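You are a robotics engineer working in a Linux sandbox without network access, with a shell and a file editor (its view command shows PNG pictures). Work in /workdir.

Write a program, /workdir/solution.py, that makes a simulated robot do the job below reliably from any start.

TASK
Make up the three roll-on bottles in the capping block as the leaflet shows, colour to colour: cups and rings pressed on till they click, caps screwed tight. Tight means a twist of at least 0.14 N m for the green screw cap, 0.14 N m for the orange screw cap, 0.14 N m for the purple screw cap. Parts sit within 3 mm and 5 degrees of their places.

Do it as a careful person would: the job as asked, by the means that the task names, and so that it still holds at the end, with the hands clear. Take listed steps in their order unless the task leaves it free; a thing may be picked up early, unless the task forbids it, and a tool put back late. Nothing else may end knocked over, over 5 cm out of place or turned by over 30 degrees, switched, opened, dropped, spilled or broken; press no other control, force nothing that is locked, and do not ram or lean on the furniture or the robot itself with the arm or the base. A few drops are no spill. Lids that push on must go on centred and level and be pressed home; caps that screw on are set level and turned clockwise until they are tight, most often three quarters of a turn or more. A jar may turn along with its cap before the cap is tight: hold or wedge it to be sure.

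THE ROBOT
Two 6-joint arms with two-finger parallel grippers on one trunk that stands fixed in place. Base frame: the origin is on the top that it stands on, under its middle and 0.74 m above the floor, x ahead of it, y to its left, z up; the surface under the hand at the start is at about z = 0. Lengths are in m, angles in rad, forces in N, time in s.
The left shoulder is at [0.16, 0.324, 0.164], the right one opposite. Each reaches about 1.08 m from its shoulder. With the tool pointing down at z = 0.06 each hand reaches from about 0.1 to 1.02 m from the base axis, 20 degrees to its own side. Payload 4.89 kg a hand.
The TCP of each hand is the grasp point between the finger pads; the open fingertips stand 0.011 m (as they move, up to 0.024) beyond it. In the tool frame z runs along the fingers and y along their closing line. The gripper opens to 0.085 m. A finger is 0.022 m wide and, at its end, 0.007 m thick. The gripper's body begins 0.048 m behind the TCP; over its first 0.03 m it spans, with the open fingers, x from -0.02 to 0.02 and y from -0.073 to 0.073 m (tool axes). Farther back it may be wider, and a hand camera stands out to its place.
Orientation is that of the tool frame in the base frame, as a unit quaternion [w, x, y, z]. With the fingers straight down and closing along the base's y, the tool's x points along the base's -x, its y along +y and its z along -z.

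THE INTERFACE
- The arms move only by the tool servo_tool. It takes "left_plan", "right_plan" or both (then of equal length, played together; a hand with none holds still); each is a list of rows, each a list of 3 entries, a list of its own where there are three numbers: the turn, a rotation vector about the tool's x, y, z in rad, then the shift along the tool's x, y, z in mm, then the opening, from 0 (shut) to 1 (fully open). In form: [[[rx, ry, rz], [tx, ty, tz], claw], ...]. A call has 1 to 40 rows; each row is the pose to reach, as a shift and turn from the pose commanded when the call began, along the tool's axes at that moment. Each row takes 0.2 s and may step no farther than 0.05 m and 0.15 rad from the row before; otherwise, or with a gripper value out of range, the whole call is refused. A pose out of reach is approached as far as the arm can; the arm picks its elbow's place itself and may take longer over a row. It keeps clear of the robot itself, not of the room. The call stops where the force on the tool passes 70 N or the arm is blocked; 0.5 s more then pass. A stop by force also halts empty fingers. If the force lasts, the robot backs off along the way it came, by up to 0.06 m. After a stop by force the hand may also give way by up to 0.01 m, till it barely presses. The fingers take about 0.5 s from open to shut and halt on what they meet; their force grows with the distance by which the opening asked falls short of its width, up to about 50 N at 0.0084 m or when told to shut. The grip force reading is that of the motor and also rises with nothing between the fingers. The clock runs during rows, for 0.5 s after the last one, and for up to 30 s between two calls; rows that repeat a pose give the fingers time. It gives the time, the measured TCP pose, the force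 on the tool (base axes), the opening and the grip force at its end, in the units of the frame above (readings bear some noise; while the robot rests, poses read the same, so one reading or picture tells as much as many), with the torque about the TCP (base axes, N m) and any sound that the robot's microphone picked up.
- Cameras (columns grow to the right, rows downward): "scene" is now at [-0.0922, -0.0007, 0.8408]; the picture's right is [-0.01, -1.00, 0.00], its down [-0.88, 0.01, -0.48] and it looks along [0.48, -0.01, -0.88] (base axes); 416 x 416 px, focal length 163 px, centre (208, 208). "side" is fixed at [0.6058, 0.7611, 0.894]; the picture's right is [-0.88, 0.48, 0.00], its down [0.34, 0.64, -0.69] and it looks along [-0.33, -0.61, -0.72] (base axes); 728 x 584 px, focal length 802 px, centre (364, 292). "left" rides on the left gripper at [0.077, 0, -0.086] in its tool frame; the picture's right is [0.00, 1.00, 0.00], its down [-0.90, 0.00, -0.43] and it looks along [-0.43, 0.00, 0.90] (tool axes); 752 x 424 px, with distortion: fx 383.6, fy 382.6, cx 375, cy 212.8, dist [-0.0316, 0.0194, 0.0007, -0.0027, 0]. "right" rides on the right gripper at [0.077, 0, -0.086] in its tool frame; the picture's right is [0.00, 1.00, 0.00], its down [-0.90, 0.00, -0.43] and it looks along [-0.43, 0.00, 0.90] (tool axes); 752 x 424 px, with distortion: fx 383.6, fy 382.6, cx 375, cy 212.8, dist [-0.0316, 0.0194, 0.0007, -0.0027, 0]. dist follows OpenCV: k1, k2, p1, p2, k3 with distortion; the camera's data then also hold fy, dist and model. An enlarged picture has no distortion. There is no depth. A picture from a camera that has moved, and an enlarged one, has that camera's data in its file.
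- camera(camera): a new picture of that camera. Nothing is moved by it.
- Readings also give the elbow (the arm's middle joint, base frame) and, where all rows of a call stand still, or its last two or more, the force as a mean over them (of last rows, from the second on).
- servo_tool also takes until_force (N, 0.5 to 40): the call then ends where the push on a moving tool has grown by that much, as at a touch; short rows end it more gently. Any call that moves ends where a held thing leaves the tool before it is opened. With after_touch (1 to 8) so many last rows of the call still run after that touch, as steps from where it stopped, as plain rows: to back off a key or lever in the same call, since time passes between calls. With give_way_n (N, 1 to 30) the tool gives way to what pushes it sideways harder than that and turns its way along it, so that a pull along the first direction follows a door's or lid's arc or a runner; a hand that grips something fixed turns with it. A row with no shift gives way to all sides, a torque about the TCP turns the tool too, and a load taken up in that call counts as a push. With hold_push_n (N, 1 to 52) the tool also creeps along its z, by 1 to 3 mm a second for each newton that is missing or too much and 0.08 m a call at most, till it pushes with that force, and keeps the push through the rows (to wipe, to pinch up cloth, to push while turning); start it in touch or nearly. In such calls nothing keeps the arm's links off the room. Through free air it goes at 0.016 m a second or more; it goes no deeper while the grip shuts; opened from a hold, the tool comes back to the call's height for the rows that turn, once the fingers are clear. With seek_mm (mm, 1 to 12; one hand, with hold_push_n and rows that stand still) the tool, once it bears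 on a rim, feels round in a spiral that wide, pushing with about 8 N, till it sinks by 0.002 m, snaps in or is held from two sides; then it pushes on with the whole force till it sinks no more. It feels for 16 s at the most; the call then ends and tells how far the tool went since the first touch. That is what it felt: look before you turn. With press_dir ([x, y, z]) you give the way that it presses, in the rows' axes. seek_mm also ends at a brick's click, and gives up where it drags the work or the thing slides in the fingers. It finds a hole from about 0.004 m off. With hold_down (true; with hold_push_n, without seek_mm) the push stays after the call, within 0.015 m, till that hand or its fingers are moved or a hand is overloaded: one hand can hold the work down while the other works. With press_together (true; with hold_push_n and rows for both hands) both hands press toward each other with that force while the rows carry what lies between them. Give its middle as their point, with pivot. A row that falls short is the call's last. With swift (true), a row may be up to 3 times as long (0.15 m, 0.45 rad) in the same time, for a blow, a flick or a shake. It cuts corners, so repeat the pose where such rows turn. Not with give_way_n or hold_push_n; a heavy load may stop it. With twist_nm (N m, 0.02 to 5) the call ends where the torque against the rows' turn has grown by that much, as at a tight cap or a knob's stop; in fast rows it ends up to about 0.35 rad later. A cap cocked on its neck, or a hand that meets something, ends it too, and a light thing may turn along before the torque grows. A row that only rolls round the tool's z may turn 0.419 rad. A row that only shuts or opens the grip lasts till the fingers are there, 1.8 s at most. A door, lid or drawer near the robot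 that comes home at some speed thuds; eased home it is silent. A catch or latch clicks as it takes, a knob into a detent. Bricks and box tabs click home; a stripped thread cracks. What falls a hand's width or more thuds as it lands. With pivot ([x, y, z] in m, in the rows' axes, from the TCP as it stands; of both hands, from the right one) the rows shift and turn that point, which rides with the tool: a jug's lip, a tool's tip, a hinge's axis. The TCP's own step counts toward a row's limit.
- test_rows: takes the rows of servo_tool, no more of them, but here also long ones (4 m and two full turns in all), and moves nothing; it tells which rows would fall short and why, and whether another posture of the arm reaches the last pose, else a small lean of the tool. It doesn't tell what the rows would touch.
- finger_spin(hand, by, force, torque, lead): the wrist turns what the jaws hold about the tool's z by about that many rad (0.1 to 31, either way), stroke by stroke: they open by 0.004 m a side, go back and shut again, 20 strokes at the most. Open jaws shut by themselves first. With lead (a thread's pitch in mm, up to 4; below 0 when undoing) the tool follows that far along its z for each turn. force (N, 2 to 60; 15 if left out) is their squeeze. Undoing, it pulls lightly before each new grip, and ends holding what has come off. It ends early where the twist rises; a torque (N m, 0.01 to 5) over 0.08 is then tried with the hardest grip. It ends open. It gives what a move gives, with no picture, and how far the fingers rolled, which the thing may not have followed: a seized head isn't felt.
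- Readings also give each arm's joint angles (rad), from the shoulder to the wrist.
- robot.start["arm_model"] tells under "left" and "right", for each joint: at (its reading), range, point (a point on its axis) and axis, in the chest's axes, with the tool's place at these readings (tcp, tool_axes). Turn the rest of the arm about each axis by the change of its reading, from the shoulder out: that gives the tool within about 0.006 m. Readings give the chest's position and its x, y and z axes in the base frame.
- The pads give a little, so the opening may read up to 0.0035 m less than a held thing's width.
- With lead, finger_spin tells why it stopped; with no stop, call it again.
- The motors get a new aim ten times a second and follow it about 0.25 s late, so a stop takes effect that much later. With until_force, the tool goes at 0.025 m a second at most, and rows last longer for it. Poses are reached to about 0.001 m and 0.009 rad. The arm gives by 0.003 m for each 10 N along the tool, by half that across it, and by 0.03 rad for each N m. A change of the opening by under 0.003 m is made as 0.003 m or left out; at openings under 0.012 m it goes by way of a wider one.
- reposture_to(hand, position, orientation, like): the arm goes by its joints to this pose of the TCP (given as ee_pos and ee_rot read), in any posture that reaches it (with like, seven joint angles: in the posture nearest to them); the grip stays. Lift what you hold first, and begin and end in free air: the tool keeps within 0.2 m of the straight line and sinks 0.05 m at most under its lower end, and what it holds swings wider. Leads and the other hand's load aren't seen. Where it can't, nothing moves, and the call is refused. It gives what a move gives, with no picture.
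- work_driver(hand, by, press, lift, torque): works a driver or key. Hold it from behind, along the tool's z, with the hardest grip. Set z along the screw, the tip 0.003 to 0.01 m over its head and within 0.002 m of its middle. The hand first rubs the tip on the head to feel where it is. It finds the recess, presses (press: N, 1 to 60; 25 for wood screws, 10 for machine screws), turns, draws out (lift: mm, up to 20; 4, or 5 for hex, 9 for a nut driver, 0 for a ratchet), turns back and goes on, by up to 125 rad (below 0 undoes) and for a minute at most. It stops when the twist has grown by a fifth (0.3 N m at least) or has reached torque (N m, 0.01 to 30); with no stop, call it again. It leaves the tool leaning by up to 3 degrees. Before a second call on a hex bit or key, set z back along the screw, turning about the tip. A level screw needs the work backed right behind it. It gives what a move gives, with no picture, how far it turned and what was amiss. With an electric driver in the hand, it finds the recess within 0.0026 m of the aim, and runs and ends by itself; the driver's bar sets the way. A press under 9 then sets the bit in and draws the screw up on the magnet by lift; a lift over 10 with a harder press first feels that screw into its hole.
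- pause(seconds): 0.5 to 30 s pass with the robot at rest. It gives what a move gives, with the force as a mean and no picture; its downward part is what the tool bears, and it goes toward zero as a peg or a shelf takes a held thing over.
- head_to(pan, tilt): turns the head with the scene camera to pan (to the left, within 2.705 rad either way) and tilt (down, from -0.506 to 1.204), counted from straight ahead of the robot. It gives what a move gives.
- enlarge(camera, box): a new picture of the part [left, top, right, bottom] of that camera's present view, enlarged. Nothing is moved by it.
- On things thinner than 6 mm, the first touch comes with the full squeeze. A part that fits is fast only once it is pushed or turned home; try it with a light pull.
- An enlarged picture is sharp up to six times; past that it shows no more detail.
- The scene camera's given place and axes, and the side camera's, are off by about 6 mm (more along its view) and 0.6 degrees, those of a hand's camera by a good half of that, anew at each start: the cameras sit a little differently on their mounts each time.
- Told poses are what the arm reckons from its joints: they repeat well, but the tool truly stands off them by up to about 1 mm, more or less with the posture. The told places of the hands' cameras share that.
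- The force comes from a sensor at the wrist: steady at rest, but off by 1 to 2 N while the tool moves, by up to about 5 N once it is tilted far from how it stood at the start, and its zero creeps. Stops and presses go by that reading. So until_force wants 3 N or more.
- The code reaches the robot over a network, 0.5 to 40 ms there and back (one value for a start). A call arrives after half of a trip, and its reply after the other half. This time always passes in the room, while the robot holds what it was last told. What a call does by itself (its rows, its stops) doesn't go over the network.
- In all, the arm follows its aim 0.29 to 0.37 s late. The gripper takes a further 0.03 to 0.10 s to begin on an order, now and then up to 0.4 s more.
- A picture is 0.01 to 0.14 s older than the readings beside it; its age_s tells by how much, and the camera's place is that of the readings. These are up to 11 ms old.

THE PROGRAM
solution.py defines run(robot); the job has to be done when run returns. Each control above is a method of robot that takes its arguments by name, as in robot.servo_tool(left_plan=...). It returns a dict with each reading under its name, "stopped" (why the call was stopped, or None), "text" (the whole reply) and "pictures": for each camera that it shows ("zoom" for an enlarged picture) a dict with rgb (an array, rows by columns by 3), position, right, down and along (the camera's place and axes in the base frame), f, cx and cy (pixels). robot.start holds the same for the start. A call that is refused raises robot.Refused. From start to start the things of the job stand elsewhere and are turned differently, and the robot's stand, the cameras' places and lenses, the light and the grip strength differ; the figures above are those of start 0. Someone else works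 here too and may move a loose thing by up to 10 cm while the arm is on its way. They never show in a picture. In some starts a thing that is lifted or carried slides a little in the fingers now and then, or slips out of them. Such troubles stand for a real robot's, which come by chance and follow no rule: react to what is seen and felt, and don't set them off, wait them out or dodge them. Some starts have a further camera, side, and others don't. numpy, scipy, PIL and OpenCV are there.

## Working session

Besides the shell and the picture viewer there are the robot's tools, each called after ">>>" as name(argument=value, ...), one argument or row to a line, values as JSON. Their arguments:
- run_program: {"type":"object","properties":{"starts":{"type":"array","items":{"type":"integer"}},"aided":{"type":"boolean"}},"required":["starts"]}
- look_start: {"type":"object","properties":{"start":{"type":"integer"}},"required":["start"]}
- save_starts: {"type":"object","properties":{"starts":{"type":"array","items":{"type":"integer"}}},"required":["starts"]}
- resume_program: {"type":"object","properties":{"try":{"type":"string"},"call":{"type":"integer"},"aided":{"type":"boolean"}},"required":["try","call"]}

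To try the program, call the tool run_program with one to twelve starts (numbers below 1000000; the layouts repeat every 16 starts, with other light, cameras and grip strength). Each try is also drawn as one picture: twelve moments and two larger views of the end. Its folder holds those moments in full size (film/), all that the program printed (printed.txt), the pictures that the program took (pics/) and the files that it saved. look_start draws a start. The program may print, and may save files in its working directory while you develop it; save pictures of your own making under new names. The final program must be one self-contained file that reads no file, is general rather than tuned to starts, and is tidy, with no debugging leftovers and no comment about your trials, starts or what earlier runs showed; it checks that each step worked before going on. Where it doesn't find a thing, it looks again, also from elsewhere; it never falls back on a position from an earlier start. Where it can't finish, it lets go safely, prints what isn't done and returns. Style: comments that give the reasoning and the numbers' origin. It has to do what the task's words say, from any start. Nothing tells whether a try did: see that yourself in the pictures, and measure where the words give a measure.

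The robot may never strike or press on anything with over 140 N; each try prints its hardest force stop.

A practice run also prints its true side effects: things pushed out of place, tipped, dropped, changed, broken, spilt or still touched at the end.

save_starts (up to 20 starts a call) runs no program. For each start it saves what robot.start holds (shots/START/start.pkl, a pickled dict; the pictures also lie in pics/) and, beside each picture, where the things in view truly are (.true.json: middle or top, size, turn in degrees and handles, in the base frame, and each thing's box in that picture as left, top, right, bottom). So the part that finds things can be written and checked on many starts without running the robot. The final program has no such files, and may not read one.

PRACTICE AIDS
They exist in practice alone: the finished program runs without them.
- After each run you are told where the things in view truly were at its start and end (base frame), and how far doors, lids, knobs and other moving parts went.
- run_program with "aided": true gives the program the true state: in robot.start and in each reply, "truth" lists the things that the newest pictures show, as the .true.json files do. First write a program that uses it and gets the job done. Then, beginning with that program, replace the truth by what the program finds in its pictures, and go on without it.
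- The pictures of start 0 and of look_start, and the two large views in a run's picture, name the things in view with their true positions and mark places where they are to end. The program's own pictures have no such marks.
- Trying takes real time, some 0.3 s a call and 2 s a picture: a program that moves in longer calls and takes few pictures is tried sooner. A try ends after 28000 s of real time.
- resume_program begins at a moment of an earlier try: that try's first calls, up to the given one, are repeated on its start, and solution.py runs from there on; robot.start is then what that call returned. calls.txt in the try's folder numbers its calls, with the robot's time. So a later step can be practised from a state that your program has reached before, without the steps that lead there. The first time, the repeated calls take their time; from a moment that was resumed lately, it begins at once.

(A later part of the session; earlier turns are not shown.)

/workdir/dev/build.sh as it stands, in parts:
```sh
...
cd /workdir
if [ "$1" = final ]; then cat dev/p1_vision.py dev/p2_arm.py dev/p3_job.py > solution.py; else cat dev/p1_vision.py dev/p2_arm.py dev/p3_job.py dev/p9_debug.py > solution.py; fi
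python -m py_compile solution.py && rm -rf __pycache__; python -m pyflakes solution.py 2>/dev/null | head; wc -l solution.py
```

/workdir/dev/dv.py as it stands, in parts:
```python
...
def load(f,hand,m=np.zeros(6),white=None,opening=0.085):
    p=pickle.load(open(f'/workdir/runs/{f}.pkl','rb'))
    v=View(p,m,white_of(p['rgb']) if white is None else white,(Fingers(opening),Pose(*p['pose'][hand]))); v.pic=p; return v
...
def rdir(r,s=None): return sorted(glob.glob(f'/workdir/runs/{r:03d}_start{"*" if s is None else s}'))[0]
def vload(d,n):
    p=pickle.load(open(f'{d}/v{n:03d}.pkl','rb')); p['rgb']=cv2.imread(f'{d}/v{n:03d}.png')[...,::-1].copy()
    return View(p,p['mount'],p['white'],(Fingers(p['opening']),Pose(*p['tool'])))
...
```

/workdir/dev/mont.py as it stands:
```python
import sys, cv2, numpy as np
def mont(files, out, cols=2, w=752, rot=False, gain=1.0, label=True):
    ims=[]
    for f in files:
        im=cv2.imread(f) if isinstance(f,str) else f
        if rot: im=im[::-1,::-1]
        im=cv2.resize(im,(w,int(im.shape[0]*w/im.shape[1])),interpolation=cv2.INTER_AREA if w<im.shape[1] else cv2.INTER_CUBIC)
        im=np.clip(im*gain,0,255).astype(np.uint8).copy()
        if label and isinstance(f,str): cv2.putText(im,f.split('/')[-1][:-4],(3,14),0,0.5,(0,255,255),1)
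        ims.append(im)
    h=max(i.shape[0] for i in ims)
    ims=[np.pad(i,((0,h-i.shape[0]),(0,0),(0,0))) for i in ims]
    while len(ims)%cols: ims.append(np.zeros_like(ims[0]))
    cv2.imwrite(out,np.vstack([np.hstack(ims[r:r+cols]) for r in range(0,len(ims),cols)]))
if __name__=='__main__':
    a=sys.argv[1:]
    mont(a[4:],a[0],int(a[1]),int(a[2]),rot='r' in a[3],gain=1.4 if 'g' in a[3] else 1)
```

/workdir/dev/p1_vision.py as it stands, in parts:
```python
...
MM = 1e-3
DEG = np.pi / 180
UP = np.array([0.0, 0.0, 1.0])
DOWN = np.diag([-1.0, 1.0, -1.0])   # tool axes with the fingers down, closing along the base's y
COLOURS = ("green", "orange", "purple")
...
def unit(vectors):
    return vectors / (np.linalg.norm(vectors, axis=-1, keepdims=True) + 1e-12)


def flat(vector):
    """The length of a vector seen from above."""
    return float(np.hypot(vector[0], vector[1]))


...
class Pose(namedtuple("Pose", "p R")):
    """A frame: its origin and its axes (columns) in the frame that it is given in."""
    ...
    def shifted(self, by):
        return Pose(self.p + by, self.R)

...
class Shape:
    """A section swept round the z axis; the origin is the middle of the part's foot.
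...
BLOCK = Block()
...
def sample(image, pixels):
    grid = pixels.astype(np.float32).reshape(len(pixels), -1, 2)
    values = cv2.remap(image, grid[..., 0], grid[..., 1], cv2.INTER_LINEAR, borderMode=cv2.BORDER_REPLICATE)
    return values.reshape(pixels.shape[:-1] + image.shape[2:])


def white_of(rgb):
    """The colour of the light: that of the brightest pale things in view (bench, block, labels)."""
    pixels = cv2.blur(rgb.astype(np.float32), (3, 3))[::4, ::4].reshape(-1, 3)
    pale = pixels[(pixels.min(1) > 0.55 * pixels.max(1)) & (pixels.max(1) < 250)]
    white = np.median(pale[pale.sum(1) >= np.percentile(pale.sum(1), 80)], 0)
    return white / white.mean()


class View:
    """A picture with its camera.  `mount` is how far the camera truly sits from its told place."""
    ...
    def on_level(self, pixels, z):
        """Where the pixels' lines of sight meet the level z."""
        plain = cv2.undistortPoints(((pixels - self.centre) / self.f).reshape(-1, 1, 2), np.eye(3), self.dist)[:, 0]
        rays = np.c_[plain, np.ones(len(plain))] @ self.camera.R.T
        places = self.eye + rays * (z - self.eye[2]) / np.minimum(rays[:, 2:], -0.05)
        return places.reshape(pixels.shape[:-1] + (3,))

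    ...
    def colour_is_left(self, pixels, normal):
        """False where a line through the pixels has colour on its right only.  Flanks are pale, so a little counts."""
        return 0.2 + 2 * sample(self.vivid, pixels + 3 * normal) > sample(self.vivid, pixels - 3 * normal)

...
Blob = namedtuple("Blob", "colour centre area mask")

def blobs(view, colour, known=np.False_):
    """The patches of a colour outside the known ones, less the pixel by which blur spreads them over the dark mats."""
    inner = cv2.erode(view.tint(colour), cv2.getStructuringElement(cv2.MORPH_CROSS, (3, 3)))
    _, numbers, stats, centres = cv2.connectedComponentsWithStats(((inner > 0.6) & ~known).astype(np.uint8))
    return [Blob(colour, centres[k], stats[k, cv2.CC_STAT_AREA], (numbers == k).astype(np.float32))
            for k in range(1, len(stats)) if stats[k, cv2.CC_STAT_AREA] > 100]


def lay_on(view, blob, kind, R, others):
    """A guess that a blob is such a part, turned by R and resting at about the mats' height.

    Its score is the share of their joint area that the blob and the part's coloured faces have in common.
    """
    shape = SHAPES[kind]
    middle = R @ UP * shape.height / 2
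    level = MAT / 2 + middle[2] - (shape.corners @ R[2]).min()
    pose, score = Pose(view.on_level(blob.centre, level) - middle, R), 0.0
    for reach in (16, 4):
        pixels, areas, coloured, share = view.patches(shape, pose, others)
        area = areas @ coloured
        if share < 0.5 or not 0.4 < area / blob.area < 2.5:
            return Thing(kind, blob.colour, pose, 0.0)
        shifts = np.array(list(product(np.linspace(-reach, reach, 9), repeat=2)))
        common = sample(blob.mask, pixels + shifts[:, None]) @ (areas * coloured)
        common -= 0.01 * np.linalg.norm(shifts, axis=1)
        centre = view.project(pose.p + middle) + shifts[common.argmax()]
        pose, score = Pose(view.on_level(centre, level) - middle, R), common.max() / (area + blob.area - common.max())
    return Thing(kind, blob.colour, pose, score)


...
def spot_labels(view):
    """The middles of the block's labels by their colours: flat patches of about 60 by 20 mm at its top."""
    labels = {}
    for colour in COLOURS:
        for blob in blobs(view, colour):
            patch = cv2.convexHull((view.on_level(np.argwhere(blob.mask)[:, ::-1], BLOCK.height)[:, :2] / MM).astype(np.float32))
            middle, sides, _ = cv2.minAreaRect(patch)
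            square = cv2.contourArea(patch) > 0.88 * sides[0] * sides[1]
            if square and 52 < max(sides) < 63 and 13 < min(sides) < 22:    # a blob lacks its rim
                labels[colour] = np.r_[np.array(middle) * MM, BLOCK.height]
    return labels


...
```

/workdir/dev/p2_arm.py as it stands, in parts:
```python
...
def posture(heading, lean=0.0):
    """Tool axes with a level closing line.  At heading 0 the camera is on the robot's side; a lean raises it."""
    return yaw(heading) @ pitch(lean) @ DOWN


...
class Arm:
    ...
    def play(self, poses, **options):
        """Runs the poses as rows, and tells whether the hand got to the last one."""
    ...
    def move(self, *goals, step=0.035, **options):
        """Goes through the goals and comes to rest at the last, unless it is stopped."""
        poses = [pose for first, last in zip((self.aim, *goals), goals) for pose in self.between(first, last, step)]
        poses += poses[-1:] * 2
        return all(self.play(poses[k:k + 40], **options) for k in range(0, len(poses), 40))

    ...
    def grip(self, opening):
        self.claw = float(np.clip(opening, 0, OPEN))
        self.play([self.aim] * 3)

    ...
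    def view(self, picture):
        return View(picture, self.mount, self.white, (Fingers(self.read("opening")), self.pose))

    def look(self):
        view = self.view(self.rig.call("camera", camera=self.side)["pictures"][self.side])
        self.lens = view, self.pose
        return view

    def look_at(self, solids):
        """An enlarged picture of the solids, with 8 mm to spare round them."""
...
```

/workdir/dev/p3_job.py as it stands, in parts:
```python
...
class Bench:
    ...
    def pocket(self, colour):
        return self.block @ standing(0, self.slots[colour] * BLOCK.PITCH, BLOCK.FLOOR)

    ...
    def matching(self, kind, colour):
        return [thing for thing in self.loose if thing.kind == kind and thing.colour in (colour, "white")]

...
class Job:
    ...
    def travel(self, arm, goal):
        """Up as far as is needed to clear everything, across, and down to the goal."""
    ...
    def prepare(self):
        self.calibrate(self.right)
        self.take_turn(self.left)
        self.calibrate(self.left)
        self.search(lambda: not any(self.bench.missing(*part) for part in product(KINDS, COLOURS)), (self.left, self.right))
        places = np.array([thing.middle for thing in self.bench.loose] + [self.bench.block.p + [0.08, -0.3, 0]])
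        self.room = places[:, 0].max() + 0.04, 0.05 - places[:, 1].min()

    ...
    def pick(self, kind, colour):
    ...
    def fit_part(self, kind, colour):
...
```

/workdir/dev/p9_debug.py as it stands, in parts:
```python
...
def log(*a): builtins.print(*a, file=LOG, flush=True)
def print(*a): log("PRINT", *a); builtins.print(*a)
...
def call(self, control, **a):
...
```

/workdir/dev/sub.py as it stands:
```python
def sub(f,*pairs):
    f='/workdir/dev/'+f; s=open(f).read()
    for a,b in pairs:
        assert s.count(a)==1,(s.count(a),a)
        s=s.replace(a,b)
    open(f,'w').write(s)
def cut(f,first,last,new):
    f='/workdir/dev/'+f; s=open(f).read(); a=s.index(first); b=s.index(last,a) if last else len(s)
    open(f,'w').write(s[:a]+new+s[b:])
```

```bash
cd /workdir/dev && python - <<'E'
from sub import *
sub('p1_vision.py',
('''0.2 + 2 * sample(self.vivid, pixels + 3 * normal) > sample(self.vivid, pixels - 3 * normal)''','''0.15 + 3 * sample(self.vivid, pixels + 2 * normal) > sample(self.vivid, pixels - 2 * normal)'''),
('''def blobs(view, colour, known=np.False_):
    """The patches of a colour outside the known ones, less the pixel by which blur spreads them over the dark mats."""
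    inner = cv2.erode(view.tint(colour), cv2.getStructuringElement(cv2.MORPH_CROSS, (3, 3)))
''','''def blobs(view, colour, known=np.False_, bridge=1):
    """The patches of a colour outside the known ones, with gaps of up to `bridge` pixels closed.

    They lack the pixel by which blur spreads a colour over the dark mats.
    """
    tint = cv2.morphologyEx(view.tint(colour), cv2.MORPH_CLOSE, np.ones((bridge, bridge), np.uint8))
    inner = cv2.erode(tint, cv2.getStructuringElement(cv2.MORPH_CROSS, (3, 3)))
'''),
('''        for blob in blobs(view, colour):
            patch = cv2.convexHull((view.on_level(np.argwhere(blob.mask)[:, ::-1], BLOCK.height)[:, :2] / MM).astype(np.float32))
''','''        for blob in blobs(view, colour, bridge=7):     # the white lettering all but cuts a label in two
            places = view.on_level(np.argwhere(blob.mask)[:, ::-1], BLOCK.height)
            patch = cv2.convexHull((places[:, :2] / MM).astype(np.float32))
'''))
E
cat > t20.py <<'E'
from dv import *
for d in sorted(glob.glob('/workdir/runs/01[68]_start*')):
    out=''
    for f in sorted(glob.glob(d+'/v0[0-3]*.pkl'))[:10]:
        n=int(f[-7:-4]); v=vload(d,n); v=View(v.picture,np.zeros(6),white_of(v.rgb),v.fingers)
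        out+=('*' if abs(v.picture['tool'][0][2]-0.25)<0.005 else '')+str(len(spot_labels(v)))+' '
    print(d[-11:],out)
E
python t20.py
cat > e20.py <<'E'

NAMES = dict(bottle="roll-on bottle", cup="ball cup", ball="roller ball", ring="snap ring", cap="screw cap")
def _run(robot):
    job = Job(robot); bench = job.bench
    job.prepare()
    rng = np.random.default_rng(int(abs(job.left.mount[0]) * 1e9) % 100000)
    bottles_in = rng.random() < 0.5
    for kind in ("bottle", "cup", "ring", "cap", "ball"):
        for colour in COLOURS:
            try:
                if kind == "bottle" and bottles_in:
                    job.fit_part(kind, colour); continue
                if not bench.matching(kind, colour): continue
                job.pick(kind, colour); arm = job.arm; name = NAMES[kind] if kind == "ball" else colour + " " + NAMES[kind]
                u = rng.choice([rng.uniform(0, 1), 1.0], p=[0.8, 0.2]); goal = bench.pocket(colour).p
                at = arm.aim.p + u * (goal - arm.aim.p); odd = rng.random() < 0.5 and kind != "ball"
                at[2] = rng.uniform(0.09, 0.16) if u < 0.7 else 0.16
                R = posture(-arm.sign * rng.uniform(0.9, 1.6), rng.uniform(40, 68) * DEG) if odd else arm.aim.R
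                if odd: at[2] = max(at[2], 0.15); at[1] = np.clip(at[1], -0.28, 0.28)
                job.travel(arm, Pose(at, R))
                by = unit((goal - at) * [1, 1, 0]) * (0.012 if u < 0.9 else 0)
                arm.claw += 0.02
                arm.play([arm.aim.shifted(by * k) for k in (1, 2, 3, 3, 3)])
                job.held = None
                job.rig.call("pause", seconds=3)
                ns = []; seen = None
                def note(view):
                    ns.append(view.picture["n"])
                    ts = [t for t in pickle.load(open(f"v{ns[-1]:03d}.pkl", "rb"))["truth"] or [] if t["name"] == name]
                    ts = [t for t in ts if all(flat(np.array(t["centre"]) - o.middle) > 0.008 for o in bench.matching("ball", "white"))] if kind == "ball" else ts
                    return min(ts, key=lambda t: flat(np.array(t["centre"]) - at)) if ts else None
                arm.move(arm.aim.shifted(0.04 * UP))
                job.travel(arm, Pose(np.r_[at[:2], 0.29], posture(0, 15 * DEG)))
                seen = note(arm.look())
                if seen and 0.15 < seen["centre"][0] < 0.5 and -0.36 < seen["centre"][1] < 0.5 and seen["centre"][2] > 0:
                    c = np.array(seen["centre"]); arm.claw = 0.055
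                    job.travel(arm, Pose(np.r_[c[:2] + rng.normal(0, 0.004, 2), max(c[2] + 0.085, 0.135 if abs(c[1] - bench.block.p[1]) < 0.16 or kind == "bottle" else 0)], DOWN))
                    seen = note(arm.look()) or seen
                    ns.append(arm.look_at([(Shape([(0, 0), (50, 0), (50, 1), (0, 1)] if kind == "bottle" else [(0, 0), (30, 0), (30, 1), (0, 1)]), Pose(np.array(seen["centre"]), np.eye(3)))]).picture["n"])
                    arm.move(arm.aim.shifted(0.04 * UP))
                log("DROP", kind, colour, f"u={u:.2f} odd={odd} from", (at / MM).round(), ns, seen and (seen["centre"], seen["tilt"], seen["yaw"]))
                pickle.dump(dict(kind=kind, colour=colour, views=ns, truth=seen, odd=odd, at=at, block=tuple(bench.block), slots=bench.slots, room=job.room,
                                 things=[(t.kind, t.colour, tuple(t.pose)) for t in bench.things()]), open("drops.pkl", "ab"))
            except Trouble as t:
                log("TROUBLE", t); job.held = None; job.arm.grip(0.07); job.arm.move(job.arm.aim.shifted(0.08 * UP))
E
cat p1_vision.py p2_arm.py p3_job.py p9_debug.py e20.py > ../solution.py; python -m py_compile ../solution.py
```

```text
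/016_start0 *3 2 2 2 2 *3 2 2 2 2 
/016_start1 *3 2 2 2 2 *3 *3 *3 2 2 
/016_start2 *3 *3 *3 2 2 2 2 *3 *3 2 
/016_start3 *3 2 2 3 2 *3 2 2 2 2 
/018_start1 *3 2 2 2 2 *3 *3 *3 2 2 
018_start10 *3 2 2 2 2 *3 2 2 2 2 
018_start11 *2 *2 *3 *3 1 2 2 2 *3 *2 
018_start12 *3 *2 *3 *3 1 2 3 2 *3 *3 
018_start13 *3 *3 *3 1 2 3 2 *3 2 2 
018_start14 *3 2 2 3 2 *3 2 2 2 2 
/018_start4 *3 2 2 2 2 *3 *2 *3 2 2 
/018_start5 *3 2 2 2 2 *3 2 2 3 2 
/018_start6 *3 *3 *3 *0 *0 *0 *2 *2 *2 
/018_start7 *3 *3 *3 2 2 3 2 *3 *3 *3 
/018_start8 *3 2 2 2 2 *3 *2 *3 2 2 
/018_start9 *3 *3 *3 2 2 2 2 *3 *3 *3 
```

```bash
cd /workdir/dev && cat > t28.py <<'E'
from dv import *
ims=[]
for s,n in ((11,2),(11,4),(12,4),(4,15)):
    d=rdir(18,s); n=min(int(f[-7:-4]) for f in glob.glob(d+'/v0*.pkl') if int(f[-7:-4])>=n); v=vload(d,n); v=View(v.picture,np.zeros(6),white_of(v.rgb),v.fingers); out=[]
    for c in COLOURS:
        for b in blobs(v,c,bridge=7):
            patch=cv2.convexHull((v.on_level(np.argwhere(b.mask)[:,::-1],BLOCK.height)[:,:2]/MM).astype(np.float32))
            m,sd,_=cv2.minAreaRect(patch)
            if abs(m[0]-310)<20: out.append(f"{c[0]} {np.round(m)} {max(sd):.1f}x{min(sd):.1f} sq{cv2.contourArea(patch)/sd[0]/sd[1]:.2f}")
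    print(s,n,out)
    if s==11 and n==2: ims+=[v.rgb[40:260,130:530,::-1].astype(np.uint8),np.dstack([v.vivid*255]*3)[40:260,130:530].astype(np.uint8)]
mont(ims,'/workdir/view/a.png',2,700)
E
python t28.py
```

```text
11 2 ['g [314.   8.] 20.1x15.1 sq0.97', 'g [314.  39.] 29.3x15.1 sq0.68', 'o [ 292. -228.] 32.0x27.4 sq0.80', 'o [314. -53.] 57.9x16.8 sq0.99', 'p [ 314. -133.] 57.8x16.8 sq0.99']
11 4 ['g [ 290. -397.] 34.3x25.2 sq0.79', 'g [313.   9.] 20.1x15.2 sq0.75', 'g [313.  40.] 28.7x15.2 sq0.66', 'o [ 292. -235.] 28.8x27.7 sq0.80', 'o [314. -52.] 57.4x16.8 sq0.99', 'p [ 291. -315.] 30.2x26.1 sq0.81', 'p [ 314. -131.] 57.5x16.8 sq0.99']
12 4 ['g [313.  10.] 21.6x15.1 sq0.94', 'g [312.  40.] 27.8x15.2 sq0.66', 'o [312. -51.] 56.1x16.7 sq0.98', 'p [ 312. -128.] 56.3x16.7 sq0.98']
4 15 ['g [309.  60.] 18.9x14.3 sq0.76', 'g [310.  90.] 28.3x15.1 sq0.95', 'g [318. 177.] 35.7x23.2 sq0.74', 'o [309.   0.] 55.7x16.7 sq0.99', 'p [310. -76.] 55.7x16.6 sq0.99']
```

View /workdir/view/a.png

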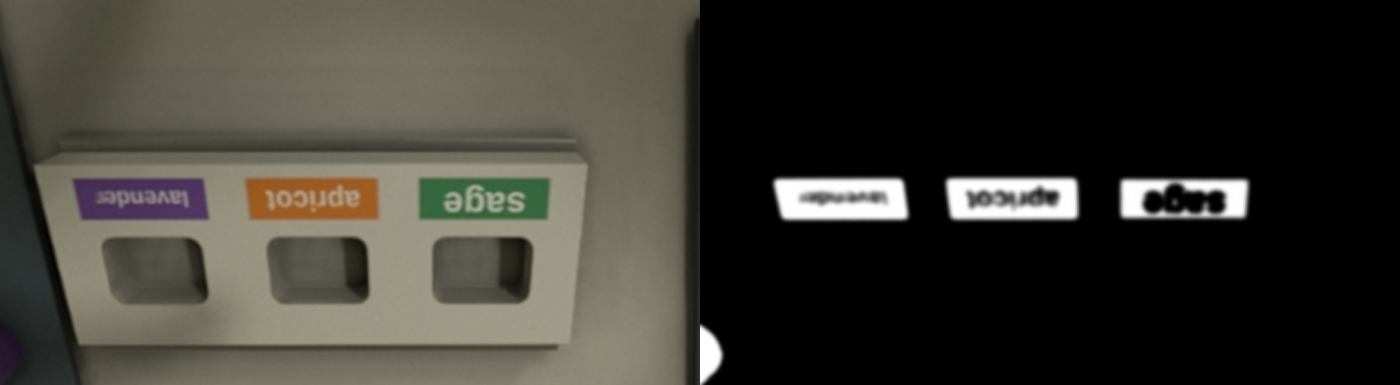

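```bash
cd /workdir/dev && python - <<'E'
from sub import *
cut('p1_vision.py','def blobs(','def lay_on(','''def blobs(view, colour, known=np.False_, bridge=1):
    """The patches of a colour outside the known ones; pieces less than `bridge` pixels apart count as one.

    They lack the pixel by which blur spreads a colour over the dark mats.
    """
    outer = ((view.tint(colour) > 0.6) & ~known).astype(np.uint8)
    inner = cv2.erode(outer, cv2.getStructuringElement(cv2.MORPH_CROSS, (3, 3)))
    pieces = cv2.dilate(outer, np.ones((bridge, bridge), np.uint8)) if bridge else inner
    numbers = cv2.connectedComponents(pieces)[1] * inner
    masks = [numbers == k for k in np.flatnonzero(np.bincount(numbers.ravel()) > 100) if k]
    return [Blob(colour, np.argwhere(mask).mean(0)[::-1], mask.sum(), mask.astype(np.float32)) for mask in masks]


''')
sub('p1_vision.py',('known=np.False_, bridge=1','known=np.False_, bridge=0'),('bridge=7):     # the white','bridge=5):     # the white'))
E
python t20.py; cat p1_vision.py p2_arm.py p3_job.py p9_debug.py e20.py > ../solution.py; python -m py_compile ../solution.py
```

```text
/016_start0 *3 2 2 2 2 *3 2 2 2 2 
/016_start1 *3 2 2 2 2 *3 *3 *3 2 2 
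/016_start2 *3 *3 *3 2 2 2 2 *3 *3 2 
/016_start3 *3 2 2 3 2 *3 2 2 2 2 
/018_start1 *3 2 2 2 2 *3 *3 *3 2 2 
018_start10 *3 2 2 2 2 *3 2 2 2 2 
018_start11 *3 *3 *3 *3 2 2 2 2 *3 *3 
018_start12 *3 *3 *3 *3 2 2 3 2 *3 *3 
018_start13 *3 *3 *3 2 2 3 2 *3 2 2 
018_start14 *3 2 2 3 2 *3 2 2 2 2 
/018_start4 *3 2 2 2 2 *3 *3 *3 2 2 
/018_start5 *3 2 2 2 2 *3 2 2 3 2 
/018_start6 *3 *3 *3 *0 *0 *0 *3 *3 *3 
/018_start7 *3 *3 *3 2 2 3 2 *3 *3 *3 
/018_start8 *3 2 2 2 2 *3 *3 *3 2 2 
/018_start9 *3 *3 *3 2 2 2 2 *3 *3 *3 
```

>>> run_program(
  starts=[16,17,19,22,23,25,27,28],
  aided=true,
)

```text
start 16: the program ran to its end; ended at 504 s after 283 calls; force stops 0; side effects: none; picture: runs/019_start16/film.png
truly, at the start (base frame, m): green roll-on bottle middle [0.419, 0.235, 0.048], turned -92.0 degrees; roller ball middle [0.266, 0.348, 0.022], turned 170.0 degrees; orange roll-on bottle middle [0.405, 0.152, 0.048], turned -111.0 degrees; roller ball middle [0.252, 0.264, 0.022], turned 170.0 degrees; purple roll-on bottle middle [0.434, 0.319, 0.048], turned -96.0 degrees; roller ball middle [0.237, 0.181, 0.022], turned 170.0 degrees; green ball cup middle [0.321, 0.166, 0.018], turned -100.0 degrees; green snap ring middle [0.309, -0.415, 0.014], turned -88.0 degrees; green screw cap middle [0.416, -0.327, 0.03], turned -88.0 degrees; orange ball cup middle [0.35, 0.334, 0.018], turned -100.0 degrees; orange snap ring middle [0.303, -0.245, 0.014], turned -88.0 degrees; orange screw cap middle [0.418, -0.412, 0.03], turned -88.0 degrees; purple ball cup middle [0.336, 0.25, 0.018], turned -100.0 degrees; purple snap ring middle [0.306, -0.33, 0.014], turned -88.0 degrees; purple screw cap middle [0.413, -0.242, 0.03], turned -88.0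 degrees; capping block middle [0.345, -0.05, 0.018], turned -90.0 degrees
truly, at the end (base frame, m): green roll-on bottle middle [0.344, 0.028, 0.054], turned -90.0 degrees; roller ball middle [0.267, 0.348, 0.022], turned 170.0 degrees; orange roll-on bottle middle [0.345, -0.049, 0.054], turned -92.0 degrees; roller ball middle [0.289, 0.177, 0.018], turned 173.0 degrees; purple roll-on bottle middle [0.345, -0.128, 0.054], turned -90.0 degrees; roller ball middle [0.262, 0.146, 0.018], turned 170.0 degrees; green ball cup middle [0.334, 0.09, 0.014], turned -110.0 degrees; green snap ring middle [0.313, -0.245, 0.02], turned -74.0 degrees; green screw cap middle [0.345, 0.03, 0.115], turned 4.0 degrees; orange ball cup middle [0.344, -0.049, 0.096], turned -98.0 degrees; orange snap ring middle [0.3, -0.246, 0.014], turned -85.0 degrees; orange screw cap middle [0.427, 0.061, 0.018], turned -57.0 degrees; purple ball cup middle [0.339, 0.135, 0.018], turned -98.0 degrees; purple snap ring middle [0.353, -0.22, 0.014], turned -127.0 degrees; purple screw cap middle [0.456, -0.29, 0.03], turned -89.0 degrees; parts board middle [0.336, 0.25, 0.007], turned -100.0 degrees

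start 17: the program ran to its end; ended at 505 s after 286 calls; force stops 0; side effects: none; picture: runs/019_start17/film.png
truly, at the start (base frame, m): green roll-on bottle middle [0.391, 0.284, 0.048], turned -69.0 degrees; roller ball middle [0.206, 0.328, 0.022], turned -167.0 degrees; orange roll-on bottle middle [0.41, 0.201, 0.048], turned -88.0 degrees; roller ball middle [0.226, 0.245, 0.022], turned -167.0 degrees; purple roll-on bottle middle [0.372, 0.367, 0.048], turned -73.0 degrees; roller ball middle [0.245, 0.163, 0.022], turned -167.0 degrees; green ball cup middle [0.327, 0.182, 0.018], turned -77.0 degrees; green snap ring middle [0.302, -0.433, 0.014], turned -89.0 degrees; green screw cap middle [0.411, -0.347, 0.03], turned -89.0 degrees; orange ball cup middle [0.289, 0.347, 0.018], turned -77.0 degrees; orange snap ring middle [0.3, -0.263, 0.014], turned -89.0 degrees; orange screw cap middle [0.412, -0.432, 0.03], turned -89.0 degrees; purple ball cup middle [0.308, 0.265, 0.018], turned -77.0 degrees; purple snap ring middle [0.301, -0.348, 0.014], turned -89.0 degrees; purple screw cap middle [0.41, -0.262, 0.03], turned -89.0 degrees; leaflet middle [0.605, 0.095, 0.133], turned -93.0 degrees
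truly, at the end (base frame, m): green roll-on bottle middle [0.345, 0.028, 0.054], turned -91.0 degrees; roller ball middle [0.26, -0.183, 0.01], turned -11.0 degrees; orange roll-on bottle middle [0.345, -0.05, 0.054], turned -90.0 degrees; roller ball middle [0.345, -0.05, 0.089], turned -167.0 degrees; purple roll-on bottle middle [0.365, -0.126, 0.053], turned -90.0 degrees; roller ball middle [0.346, 0.029, 0.14], turned -167.0 degrees; green ball cup middle [0.327, 0.182, 0.018], turned -77.0 degrees; green snap ring middle [0.302, -0.433, 0.014], turned -89.0 degrees; green screw cap middle [0.345, 0.028, 0.108], turned -90.0 degrees; orange ball cup middle [0.342, 0.306, 0.018], turned -80.0 degrees; orange snap ring middle [0.158, -0.113, 0.006], turned -52.0 degrees; orange screw cap middle [0.21, -0.113, 0.018], turned -96.0 degrees; purple ball cup middle [0.139, 0.318, 0.014], turned 52.0 degrees; purple snap ring middle [0.299, -0.3, 0.014], turned -87.0 degrees; purple screw cap middle [0.336, -0.249, 0.03], turned 38.0 degrees; capping block middle [0.345, -0.05, 0.018], turned -90.0 degrees

start 19: the program ran to its end; ended at 555 s after 322 calls; force stops 0; side effects: none; picture: runs/019_start19/film.png
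truly, at the start (base frame, m): green roll-on bottle middle [0.413, 0.321, 0.048], turned -82.0 degrees; roller ball middle [0.243, 0.407, 0.022], turned 180.0 degrees; orange roll-on bottle middle [0.412, 0.236, 0.048], turned -101.0 degrees; roller ball middle [0.243, 0.322, 0.022], turned 180.0 degrees; purple roll-on bottle middle [0.413, 0.406, 0.048], turned -86.0 degrees; roller ball middle [0.243, 0.237, 0.022], turned 180.0 degrees; green ball cup middle [0.328, 0.237, 0.018], turned -90.0 degrees; green snap ring middle [0.281, -0.398, 0.014], turned -82.0 degrees; green screw cap middle [0.378, -0.299, 0.03], turned -82.0 degrees; orange ball cup middle [0.328, 0.407, 0.018], turned -90.0 degrees; orange snap ring middle [0.257, -0.23, 0.014], turned -82.0 degrees; orange screw cap middle [0.39, -0.383, 0.03], turned -82.0 degrees; purple ball cup middle [0.328, 0.322, 0.018], turned -90.0 degrees; purple snap ring middle [0.269, -0.314, 0.014], turned -82.0 degrees; purple screw cap middle [0.366, -0.214, 0.03], turned -82.0 degrees; parts board middle [0.328, -0.306, 0.004], turned -82.0 degrees
truly, at the end (base frame, m): green roll-on bottle middle [0.336, 0.071, 0.052], turned -160.0 degrees; roller ball middle [0.293, 0.168, 0.01], turned 180.0 degrees; orange roll-on bottle middle [0.375, 0.09, 0.076], turned -101.0 degrees; roller ball middle [0.337, -0.014, 0.024], turned 85.0 degrees; purple roll-on bottle middle [0.389, 0.229, 0.048], turned -86.0 degrees; roller ball middle [0.273, 0.077, 0.01], turned -178.0 degrees; green ball cup middle [0.383, 0.161, 0.014], turned -162.0 degrees; green snap ring middle [0.347, 0.009, 0.024], turned 110.0 degrees; green screw cap middle [0.362, -0.042, 0.058], turned -93.0 degrees; orange ball cup middle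 [0.335, 0.241, 0.018], turned -90.0 degrees; orange snap ring middle [0.27, -0.196, 0.014], turned -79.0 degrees; orange screw cap middle [0.388, -0.37, 0.03], turned -82.0 degrees; purple ball cup middle [0.293, 0.252, 0.018], turned -89.0 degrees; purple snap ring middle [0.343, -0.078, 0.02], turned -82.0 degrees; purple screw cap middle [0.344, -0.08, 0.049], turned -46.0 degrees; parts board middle [0.328, 0.322, 0.007], turned -90.0 degrees

start 22: the program ran to its end; ended at 546 s after 303 calls; force stops 0; side effects: none; picture: runs/019_start22/film.png
truly, at the start (base frame, m): green roll-on bottle middle [0.414, 0.251, 0.048], turned -87.0 degrees; roller ball middle [0.252, 0.35, 0.022], turned 175.0 degrees; orange roll-on bottle middle [0.408, 0.166, 0.048], turned -106.0 degrees; roller ball middle [0.245, 0.265, 0.022], turned 175.0 degrees; purple roll-on bottle middle [0.421, 0.336, 0.048], turned -91.0 degrees; roller ball middle [0.238, 0.18, 0.022], turned 175.0 degrees; green ball cup middle [0.323, 0.173, 0.018], turned -95.0 degrees; green snap ring middle [0.303, -0.418, 0.014], turned -94.0 degrees; green screw cap middle [0.419, -0.34, 0.03], turned -94.0 degrees; orange ball cup middle [0.337, 0.343, 0.018], turned -95.0 degrees; orange snap ring middle [0.315, -0.248, 0.014], turned -94.0 degrees; orange screw cap middle [0.413, -0.425, 0.03], turned -94.0 degrees; purple ball cup middle [0.33, 0.258, 0.018], turned -95.0 degrees; purple snap ring middle [0.309, -0.333, 0.014], turned -94.0 degrees; purple screw cap middle [0.424, -0.255, 0.03], turned -94.0 degrees; capping block middle [0.345, -0.05, 0.018], turned -90.0 degrees
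truly, at the end (base frame, m): green roll-on bottle middle [0.385, 0.215, 0.025], turned 157.0 degrees; roller ball middle [0.468, -0.046, 0.01], turned 27.0 degrees; orange roll-on bottle middle [0.313, -0.051, 0.053], turned -104.0 degrees; roller ball middle [0.383, 0.059, 0.046], turned 149.0 degrees; purple roll-on bottle middle [0.344, -0.139, 0.056], turned -74.0 degrees; roller ball middle [0.126, 0.087, 0.01], turned -144.0 degrees; green ball cup middle [0.339, 0.117, 0.014], turned -175.0 degrees; green snap ring middle [0.347, 0.026, 0.028], turned -165.0 degrees; green screw cap middle [0.502, 0.014, 0.018], turned 0.0 degrees; orange ball cup middle [0.344, 0.039, 0.028], turned -167.0 degrees; orange snap ring middle [0.262, -0.307, 0.014], turned -27.0 degrees; orange screw cap middle [0.299, -0.239, 0.026], turned -127.0 degrees; purple ball cup middle [0.489, 0.088, 0.014], turned -59.0 degrees; purple snap ring middle [0.314, -0.295, 0.014], turned 101.0 degrees; purple screw cap middle [0.462, -0.077, 0.022], turned -2.0 degrees; leaflet middle [0.614, 0.033, 0.133], turned -90.0 degrees

start 23: the program ran to its end; ended at 509 s after 281 calls; force stops 0; side effects: rollon cup1 on the floor; picture: runs/019_start23/film.png
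truly, at the start (base frame, m): green roll-on bottle middle [0.449, 0.291, 0.048], turned -81.0 degrees; roller ball middle [0.277, 0.373, 0.022], turned -179.0 degrees; orange roll-on bottle middle [0.45, 0.206, 0.048], turned -100.0 degrees; roller ball middle [0.279, 0.288, 0.022], turned -179.0 degrees; purple roll-on bottle middle [0.447, 0.376, 0.048], turned -85.0 degrees; roller ball middle [0.28, 0.203, 0.022], turned -179.0 degrees; green ball cup middle [0.365, 0.204, 0.018], turned -89.0 degrees; green snap ring middle [0.328, -0.431, 0.014], turned -85.0 degrees; green screw cap middle [0.43, -0.337, 0.03], turned -85.0 degrees; orange ball cup middle [0.362, 0.374, 0.018], turned -89.0 degrees; orange snap ring middle [0.313, -0.262, 0.014], turned -85.0 degrees; orange screw cap middle [0.437, -0.422, 0.03], turned -85.0 degrees; purple ball cup middle [0.364, 0.289, 0.018], turned -89.0 degrees; purple snap ring middle [0.32, -0.347, 0.014], turned -85.0 degrees; purple screw cap middle [0.422, -0.252, 0.03], turned -85.0 degrees; parts board middle [0.364, 0.289, 0.007], turned -89.0 degrees
truly, at the end (base frame, m): green roll-on bottle middle [0.344, 0.027, 0.054], turned -91.0 degrees; roller ball middle [0.34, -0.129, 0.106], turned 156.0 degrees; orange roll-on bottle middle [0.342, -0.051, 0.054], turned -91.0 degrees; roller ball middle [0.145, 0.165, 0.01], turned -112.0 degrees; purple roll-on bottle middle [0.34, -0.129, 0.054], turned -92.0 degrees; roller ball middle [0.499, 0.155, 0.01], turned 77.0 degrees; green ball cup middle [0.365, 0.204, 0.018], turned -89.0 degrees; green snap ring middle [0.353, -0.092, 0.042], turned 141.0 degrees; orange ball cup middle [-0.255, -0.659, -0.73], turned -89.0 degrees; orange snap ring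 middle [0.341, -0.051, 0.1], turned -84.0 degrees; orange screw cap middle [0.434, -0.431, 0.03], turned -89.0 degrees; purple ball cup middle [0.34, -0.129, 0.096], turned -84.0 degrees; purple snap ring middle [0.315, -0.349, 0.014], turned -83.0 degrees; purple screw cap middle [0.385, -0.199, 0.024], turned -72.0 degrees; capping block middle [0.342, -0.051, 0.018], turned -92.0 degrees; parts board middle [0.38, -0.341, 0.004], turned -85.0 degrees

start 25: the program ran to its end; ended at 529 s after 308 calls; force stops 0; side effects: none; picture: runs/019_start25/film.png
truly, at the start (base frame, m): green roll-on bottle middle [0.391, 0.295, 0.048], turned -68.0 degrees; roller ball middle [0.206, 0.336, 0.022], turned -166.0 degrees; orange roll-on bottle middle [0.412, 0.213, 0.048], turned -87.0 degrees; roller ball middle [0.227, 0.253, 0.022], turned -166.0 degrees; purple roll-on bottle middle [0.37, 0.378, 0.048], turned -72.0 degrees; roller ball middle [0.248, 0.171, 0.022], turned -166.0 degrees; green ball cup middle [0.33, 0.192, 0.018], turned -76.0 degrees; green snap ring middle [0.302, -0.428, 0.014], turned -94.0 degrees; green screw cap middle [0.418, -0.35, 0.03], turned -94.0 degrees; orange ball cup middle [0.288, 0.357, 0.018], turned -76.0 degrees; orange snap ring middle [0.314, -0.258, 0.014], turned -94.0 degrees; orange screw cap middle [0.412, -0.435, 0.03], turned -94.0 degrees; purple ball cup middle [0.309, 0.274, 0.018], turned -76.0 degrees; purple snap ring middle [0.308, -0.343, 0.014], turned -94.0 degrees; purple screw cap middle [0.423, -0.265, 0.03], turned -94.0 degrees; leaflet middle [0.608, 0.035, 0.133], turned -88.0 degrees
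truly, at the end (base frame, m): green roll-on bottle middle [0.345, 0.028, 0.054], turned -90.0 degrees; roller ball middle [0.345, -0.128, 0.089], turned -165.0 degrees; orange roll-on bottle middle [0.345, -0.049, 0.054], turned -90.0 degrees; roller ball middle [0.245, 0.209, 0.018], turned -165.0 degrees; purple roll-on bottle middle [0.345, -0.128, 0.054], turned -91.0 degrees; roller ball middle [0.345, 0.027, 0.106], turned -166.0 degrees; green ball cup middle [0.345, 0.027, 0.096], turned -71.0 degrees; green snap ring middle [0.302, -0.428, 0.014], turned -94.0 degrees; green screw cap middle [0.425, -0.138, 0.018], turned 153.0 degrees; orange ball cup middle [0.319, -0.012, 0.046], turned -151.0 degrees; orange snap ring middle [0.267, -0.101, 0.006], turned -94.0 degrees; orange screw cap middle [0.053, -0.037, 0.018], turned 153.0 degrees; purple ball cup middle [0.344, -0.086, 0.05], turned 108.0 degrees; purple snap ring middle [0.308, -0.343, 0.014], turned -94.0 degrees; purple screw cap middle [0.415, -0.342, 0.026], turned 14.0 degrees; capping block middle [0.345, -0.05, 0.018], turned -90.0 degrees

start 27: the program ran to its end; ended at 442 s after 250 calls; force stops 0; side effects: none; picture: runs/019_start27/film.png
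truly, at the start (base frame, m): green roll-on bottle middle [0.423, 0.285, 0.048], turned -73.0 degrees; roller ball middle [0.241, 0.342, 0.022], turned -171.0 degrees; orange roll-on bottle middle [0.436, 0.201, 0.048], turned -92.0 degrees; roller ball middle [0.255, 0.258, 0.022], turned -171.0 degrees; purple roll-on bottle middle [0.409, 0.369, 0.048], turned -77.0 degrees; roller ball middle [0.268, 0.174, 0.022], turned -171.0 degrees; green ball cup middle [0.352, 0.188, 0.018], turned -81.0 degrees; green snap ring middle [0.291, -0.41, 0.014], turned -91.0 degrees; green screw cap middle [0.402, -0.326, 0.03], turned -91.0 degrees; orange ball cup middle [0.325, 0.356, 0.018], turned -81.0 degrees; orange snap ring middle [0.293, -0.24, 0.014], turned -91.0 degrees; orange screw cap middle [0.401, -0.411, 0.03], turned -91.0 degrees; purple ball cup middle [0.339, 0.272, 0.018], turned -81.0 degrees; purple snap ring middle [0.292, -0.325, 0.014], turned -91.0 degrees; purple screw cap middle [0.403, -0.241, 0.03], turned -91.0 degrees; leaflet middle [0.608, 0.02, 0.133], turned -88.0 degrees
truly, at the end (base frame, m): green roll-on bottle middle [0.345, 0.027, 0.054], turned -96.0 degrees; roller ball middle [0.273, 0.197, 0.018], turned -171.0 degrees; orange roll-on bottle middle [0.463, 0.098, 0.017], turned -163.0 degrees; roller ball middle [0.266, 0.218, 0.018], turned -171.0 degrees; purple roll-on bottle middle [0.409, 0.369, 0.048], turned -77.0 degrees; roller ball middle [0.357, 0.124, 0.01], turned 28.0 degrees; green ball cup middle [0.334, 0.225, 0.018], turned -145.0 degrees; green snap ring middle [0.291, -0.41, 0.014], turned -91.0 degrees; green screw cap middle [0.383, -0.202, 0.03], turned -96.0 degrees; orange ball cup middle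 [0.342, -0.015, 0.046], turned -162.0 degrees; orange snap ring middle [0.258, -0.253, 0.014], turned -84.0 degrees; orange screw cap middle [-0.028, -0.066, 0.018], turned 135.0 degrees; purple ball cup middle [0.342, -0.06, 0.027], turned 155.0 degrees; purple snap ring middle [0.345, -0.13, 0.02], turned -52.0 degrees; purple screw cap middle [0.403, -0.241, 0.03], turned -91.0 degrees; parts board middle [0.339, 0.272, 0.007], turned -81.0 degrees

start 28: the program ran to its end; ended at 547 s after 291 calls; force stops 0; side effects: rollon ball1 on the floor; picture: runs/019_start28/film.png
truly, at the start (base frame, m): green roll-on bottle middle [0.422, 0.271, 0.048], turned -85.0 degrees; roller ball middle [0.257, 0.364, 0.022], turned 177.0 degrees; orange roll-on bottle middle [0.418, 0.186, 0.048], turned -104.0 degrees; roller ball middle [0.253, 0.28, 0.022], turned 177.0 degrees; purple roll-on bottle middle [0.427, 0.356, 0.048], turned -89.0 degrees; roller ball middle [0.248, 0.195, 0.022], turned 177.0 degrees; green ball cup middle [0.333, 0.19, 0.018], turned -93.0 degrees; green snap ring middle [0.36, -0.437, 0.014], turned -86.0 degrees; green screw cap middle [0.463, -0.344, 0.03], turned -86.0 degrees; orange ball cup middle [0.342, 0.36, 0.018], turned -93.0 degrees; orange snap ring middle [0.347, -0.267, 0.014], turned -86.0 degrees; orange screw cap middle [0.469, -0.428, 0.03], turned -86.0 degrees; purple ball cup middle [0.338, 0.275, 0.018], turned -93.0 degrees; purple snap ring middle [0.353, -0.352, 0.014], turned -86.0 degrees; purple screw cap middle [0.457, -0.259, 0.03], turned -86.0 degrees; capping block middle [0.345, -0.05, 0.018], turned -90.0 degrees
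truly, at the end (base frame, m): green roll-on bottle middle [0.346, 0.027, 0.054], turned -90.0 degrees; roller ball middle [0.257, 0.364, 0.022], turned 177.0 degrees; orange roll-on bottle middle [0.345, -0.051, 0.054], turned -90.0 degrees; roller ball middle [-0.875, -0.575, -0.73], turned 64.0 degrees; purple roll-on bottle middle [0.345, -0.129, 0.054], turned -90.0 degrees; roller ball middle [0.344, -0.129, 0.089], turned 177.0 degrees; green ball cup middle [0.347, 0.028, 0.103], turned -170.0 degrees; green snap ring middle [0.36, -0.437, 0.014], turned -86.0 degrees; green screw cap middle [-0.006, 0.231, 0.018], turned -67.0 degrees; orange ball cup middle [0.344, 0.251, 0.018], turned -102.0 degrees; orange snap ring middle [0.275, -0.11, 0.011], turned 114.0 degrees; orange screw cap middle [0.375, -0.08, 0.054], turned -34.0 degrees; purple ball cup middle [0.338, 0.279, 0.018], turned -93.0 degrees; purple snap ring middle [0.331, -0.204, 0.006], turned -85.0 degrees; purple screw cap middle [0.377, -0.073, 0.089], turned -30.0 degrees; capping block middle [0.345, -0.05, 0.018], turned -90.0 degrees
```

```bash
cd /workdir; python - <<'E'
import pickle,glob,numpy as np
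for k in ('bottle','cup','ring','cap','ball'):
  for odd in (False,True):
    out=[]
    for d in sorted(glob.glob('runs/019_*')):
        f=open(d+'/drops.pkl','rb')
        while True:
            try: r=pickle.load(f)
            except EOFError: break
            if r['kind']==k and r['odd']==odd:
                t=r['truth']; out.append(f"h{r['at'][2]*1000:.0f}:"+(f"t{t['tilt']}z{t['centre'][2]*1000:.0f}d{np.hypot(*(np.array(t['centre'])-r['at'])[:2])*1000:.0f}" if t else 'none'))
    if out: print(k,'odd' if odd else 'nat',' '.join(out))
E
grep -h TROUBLE runs/019*/log.txt | sort | uniq -c; grep -l 'left the tool' runs/019*/log.txt; grep -h -B6 'left the tool' runs/019*/log.txt | grep -E 'pick\(|fit_part|left the tool' | cut -c1-170 | head
```

```text
bottle nat h98:t0z76d29 h141:t0z48d1 h100:t0z76d29 h160:t66z56d22 h160:t0z54d1 h114:t90z17d70
bottle odd h160:t91z52d7 h157:t90z25d20
cup nat h147:t67z14d4 h160:t0z96d2 h159:t0z18d3 h117:t0z18d0 h160:t67z28d12 h160:t0z-730d912 h160:t0z96d1 h160:t0z96d1 h157:t14z20d2
cup odd h150:t90z14d55 h160:t0z46d18 h160:t180z46d34 h160:t0z18d183 h160:t106z103d3
ring nat h117:none h151:none h117:t0z14d1 h160:t0z20d1 h160:t0z100d0 h121:t0z14d7 h146:t0z6d70 h91:t0z6d16
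ring odd h150:t30z20d15 h160:t180z14d92 h160:t124z28d20 h160:t16z40d11 h150:t180z14d99 h154:t180z14d92 h160:t180z20d2 h160:t150z11d91
cap nat h160:t90z18d176 h160:none h121:t0z58d1 h112:t90z26d112 h92:t81z24d28 h92:t90z18d60 h160:t70z87d24 h106:t90z26d157 h142:t0z30d1 h160:t90z54d15
cap odd h160:t175z115d3 h160:t90z18d144 h160:t180z30d97 h160:t140z49d3 h150:t180z22d171 h150:t90z18d296 h150:t90z18d417 h160:t90z89d65
ball nat h149:t4z18d4 h109:t0z18d1 h160:t3z140d1 h160:t2z89d1 h160:t2z89d77 h131:t114z10d118 h160:t25z24d17 h152:t8z10d2 h160:t28z10d222 h160:t146z46d115 h160:t106z10d149 h124:t151z10d220 h160:t151z10d210 h160:t82z106d4 h160:t1z106d1 h102:t5z18d1 h160:t2z89d0 h159:t126z10d59 h100:t3z18d1 h158:t4z18d1 h132:t3z18d1 h160:t34z-730d1336 h160:t2z89d1
      1 TROUBLE it doesn't go in
      3 TROUBLE it has been moved
      7 TROUBLE it isn't where it was
     11 TROUBLE the left hand was stopped on its way
      5 TROUBLE the right hand was stopped on its way
```

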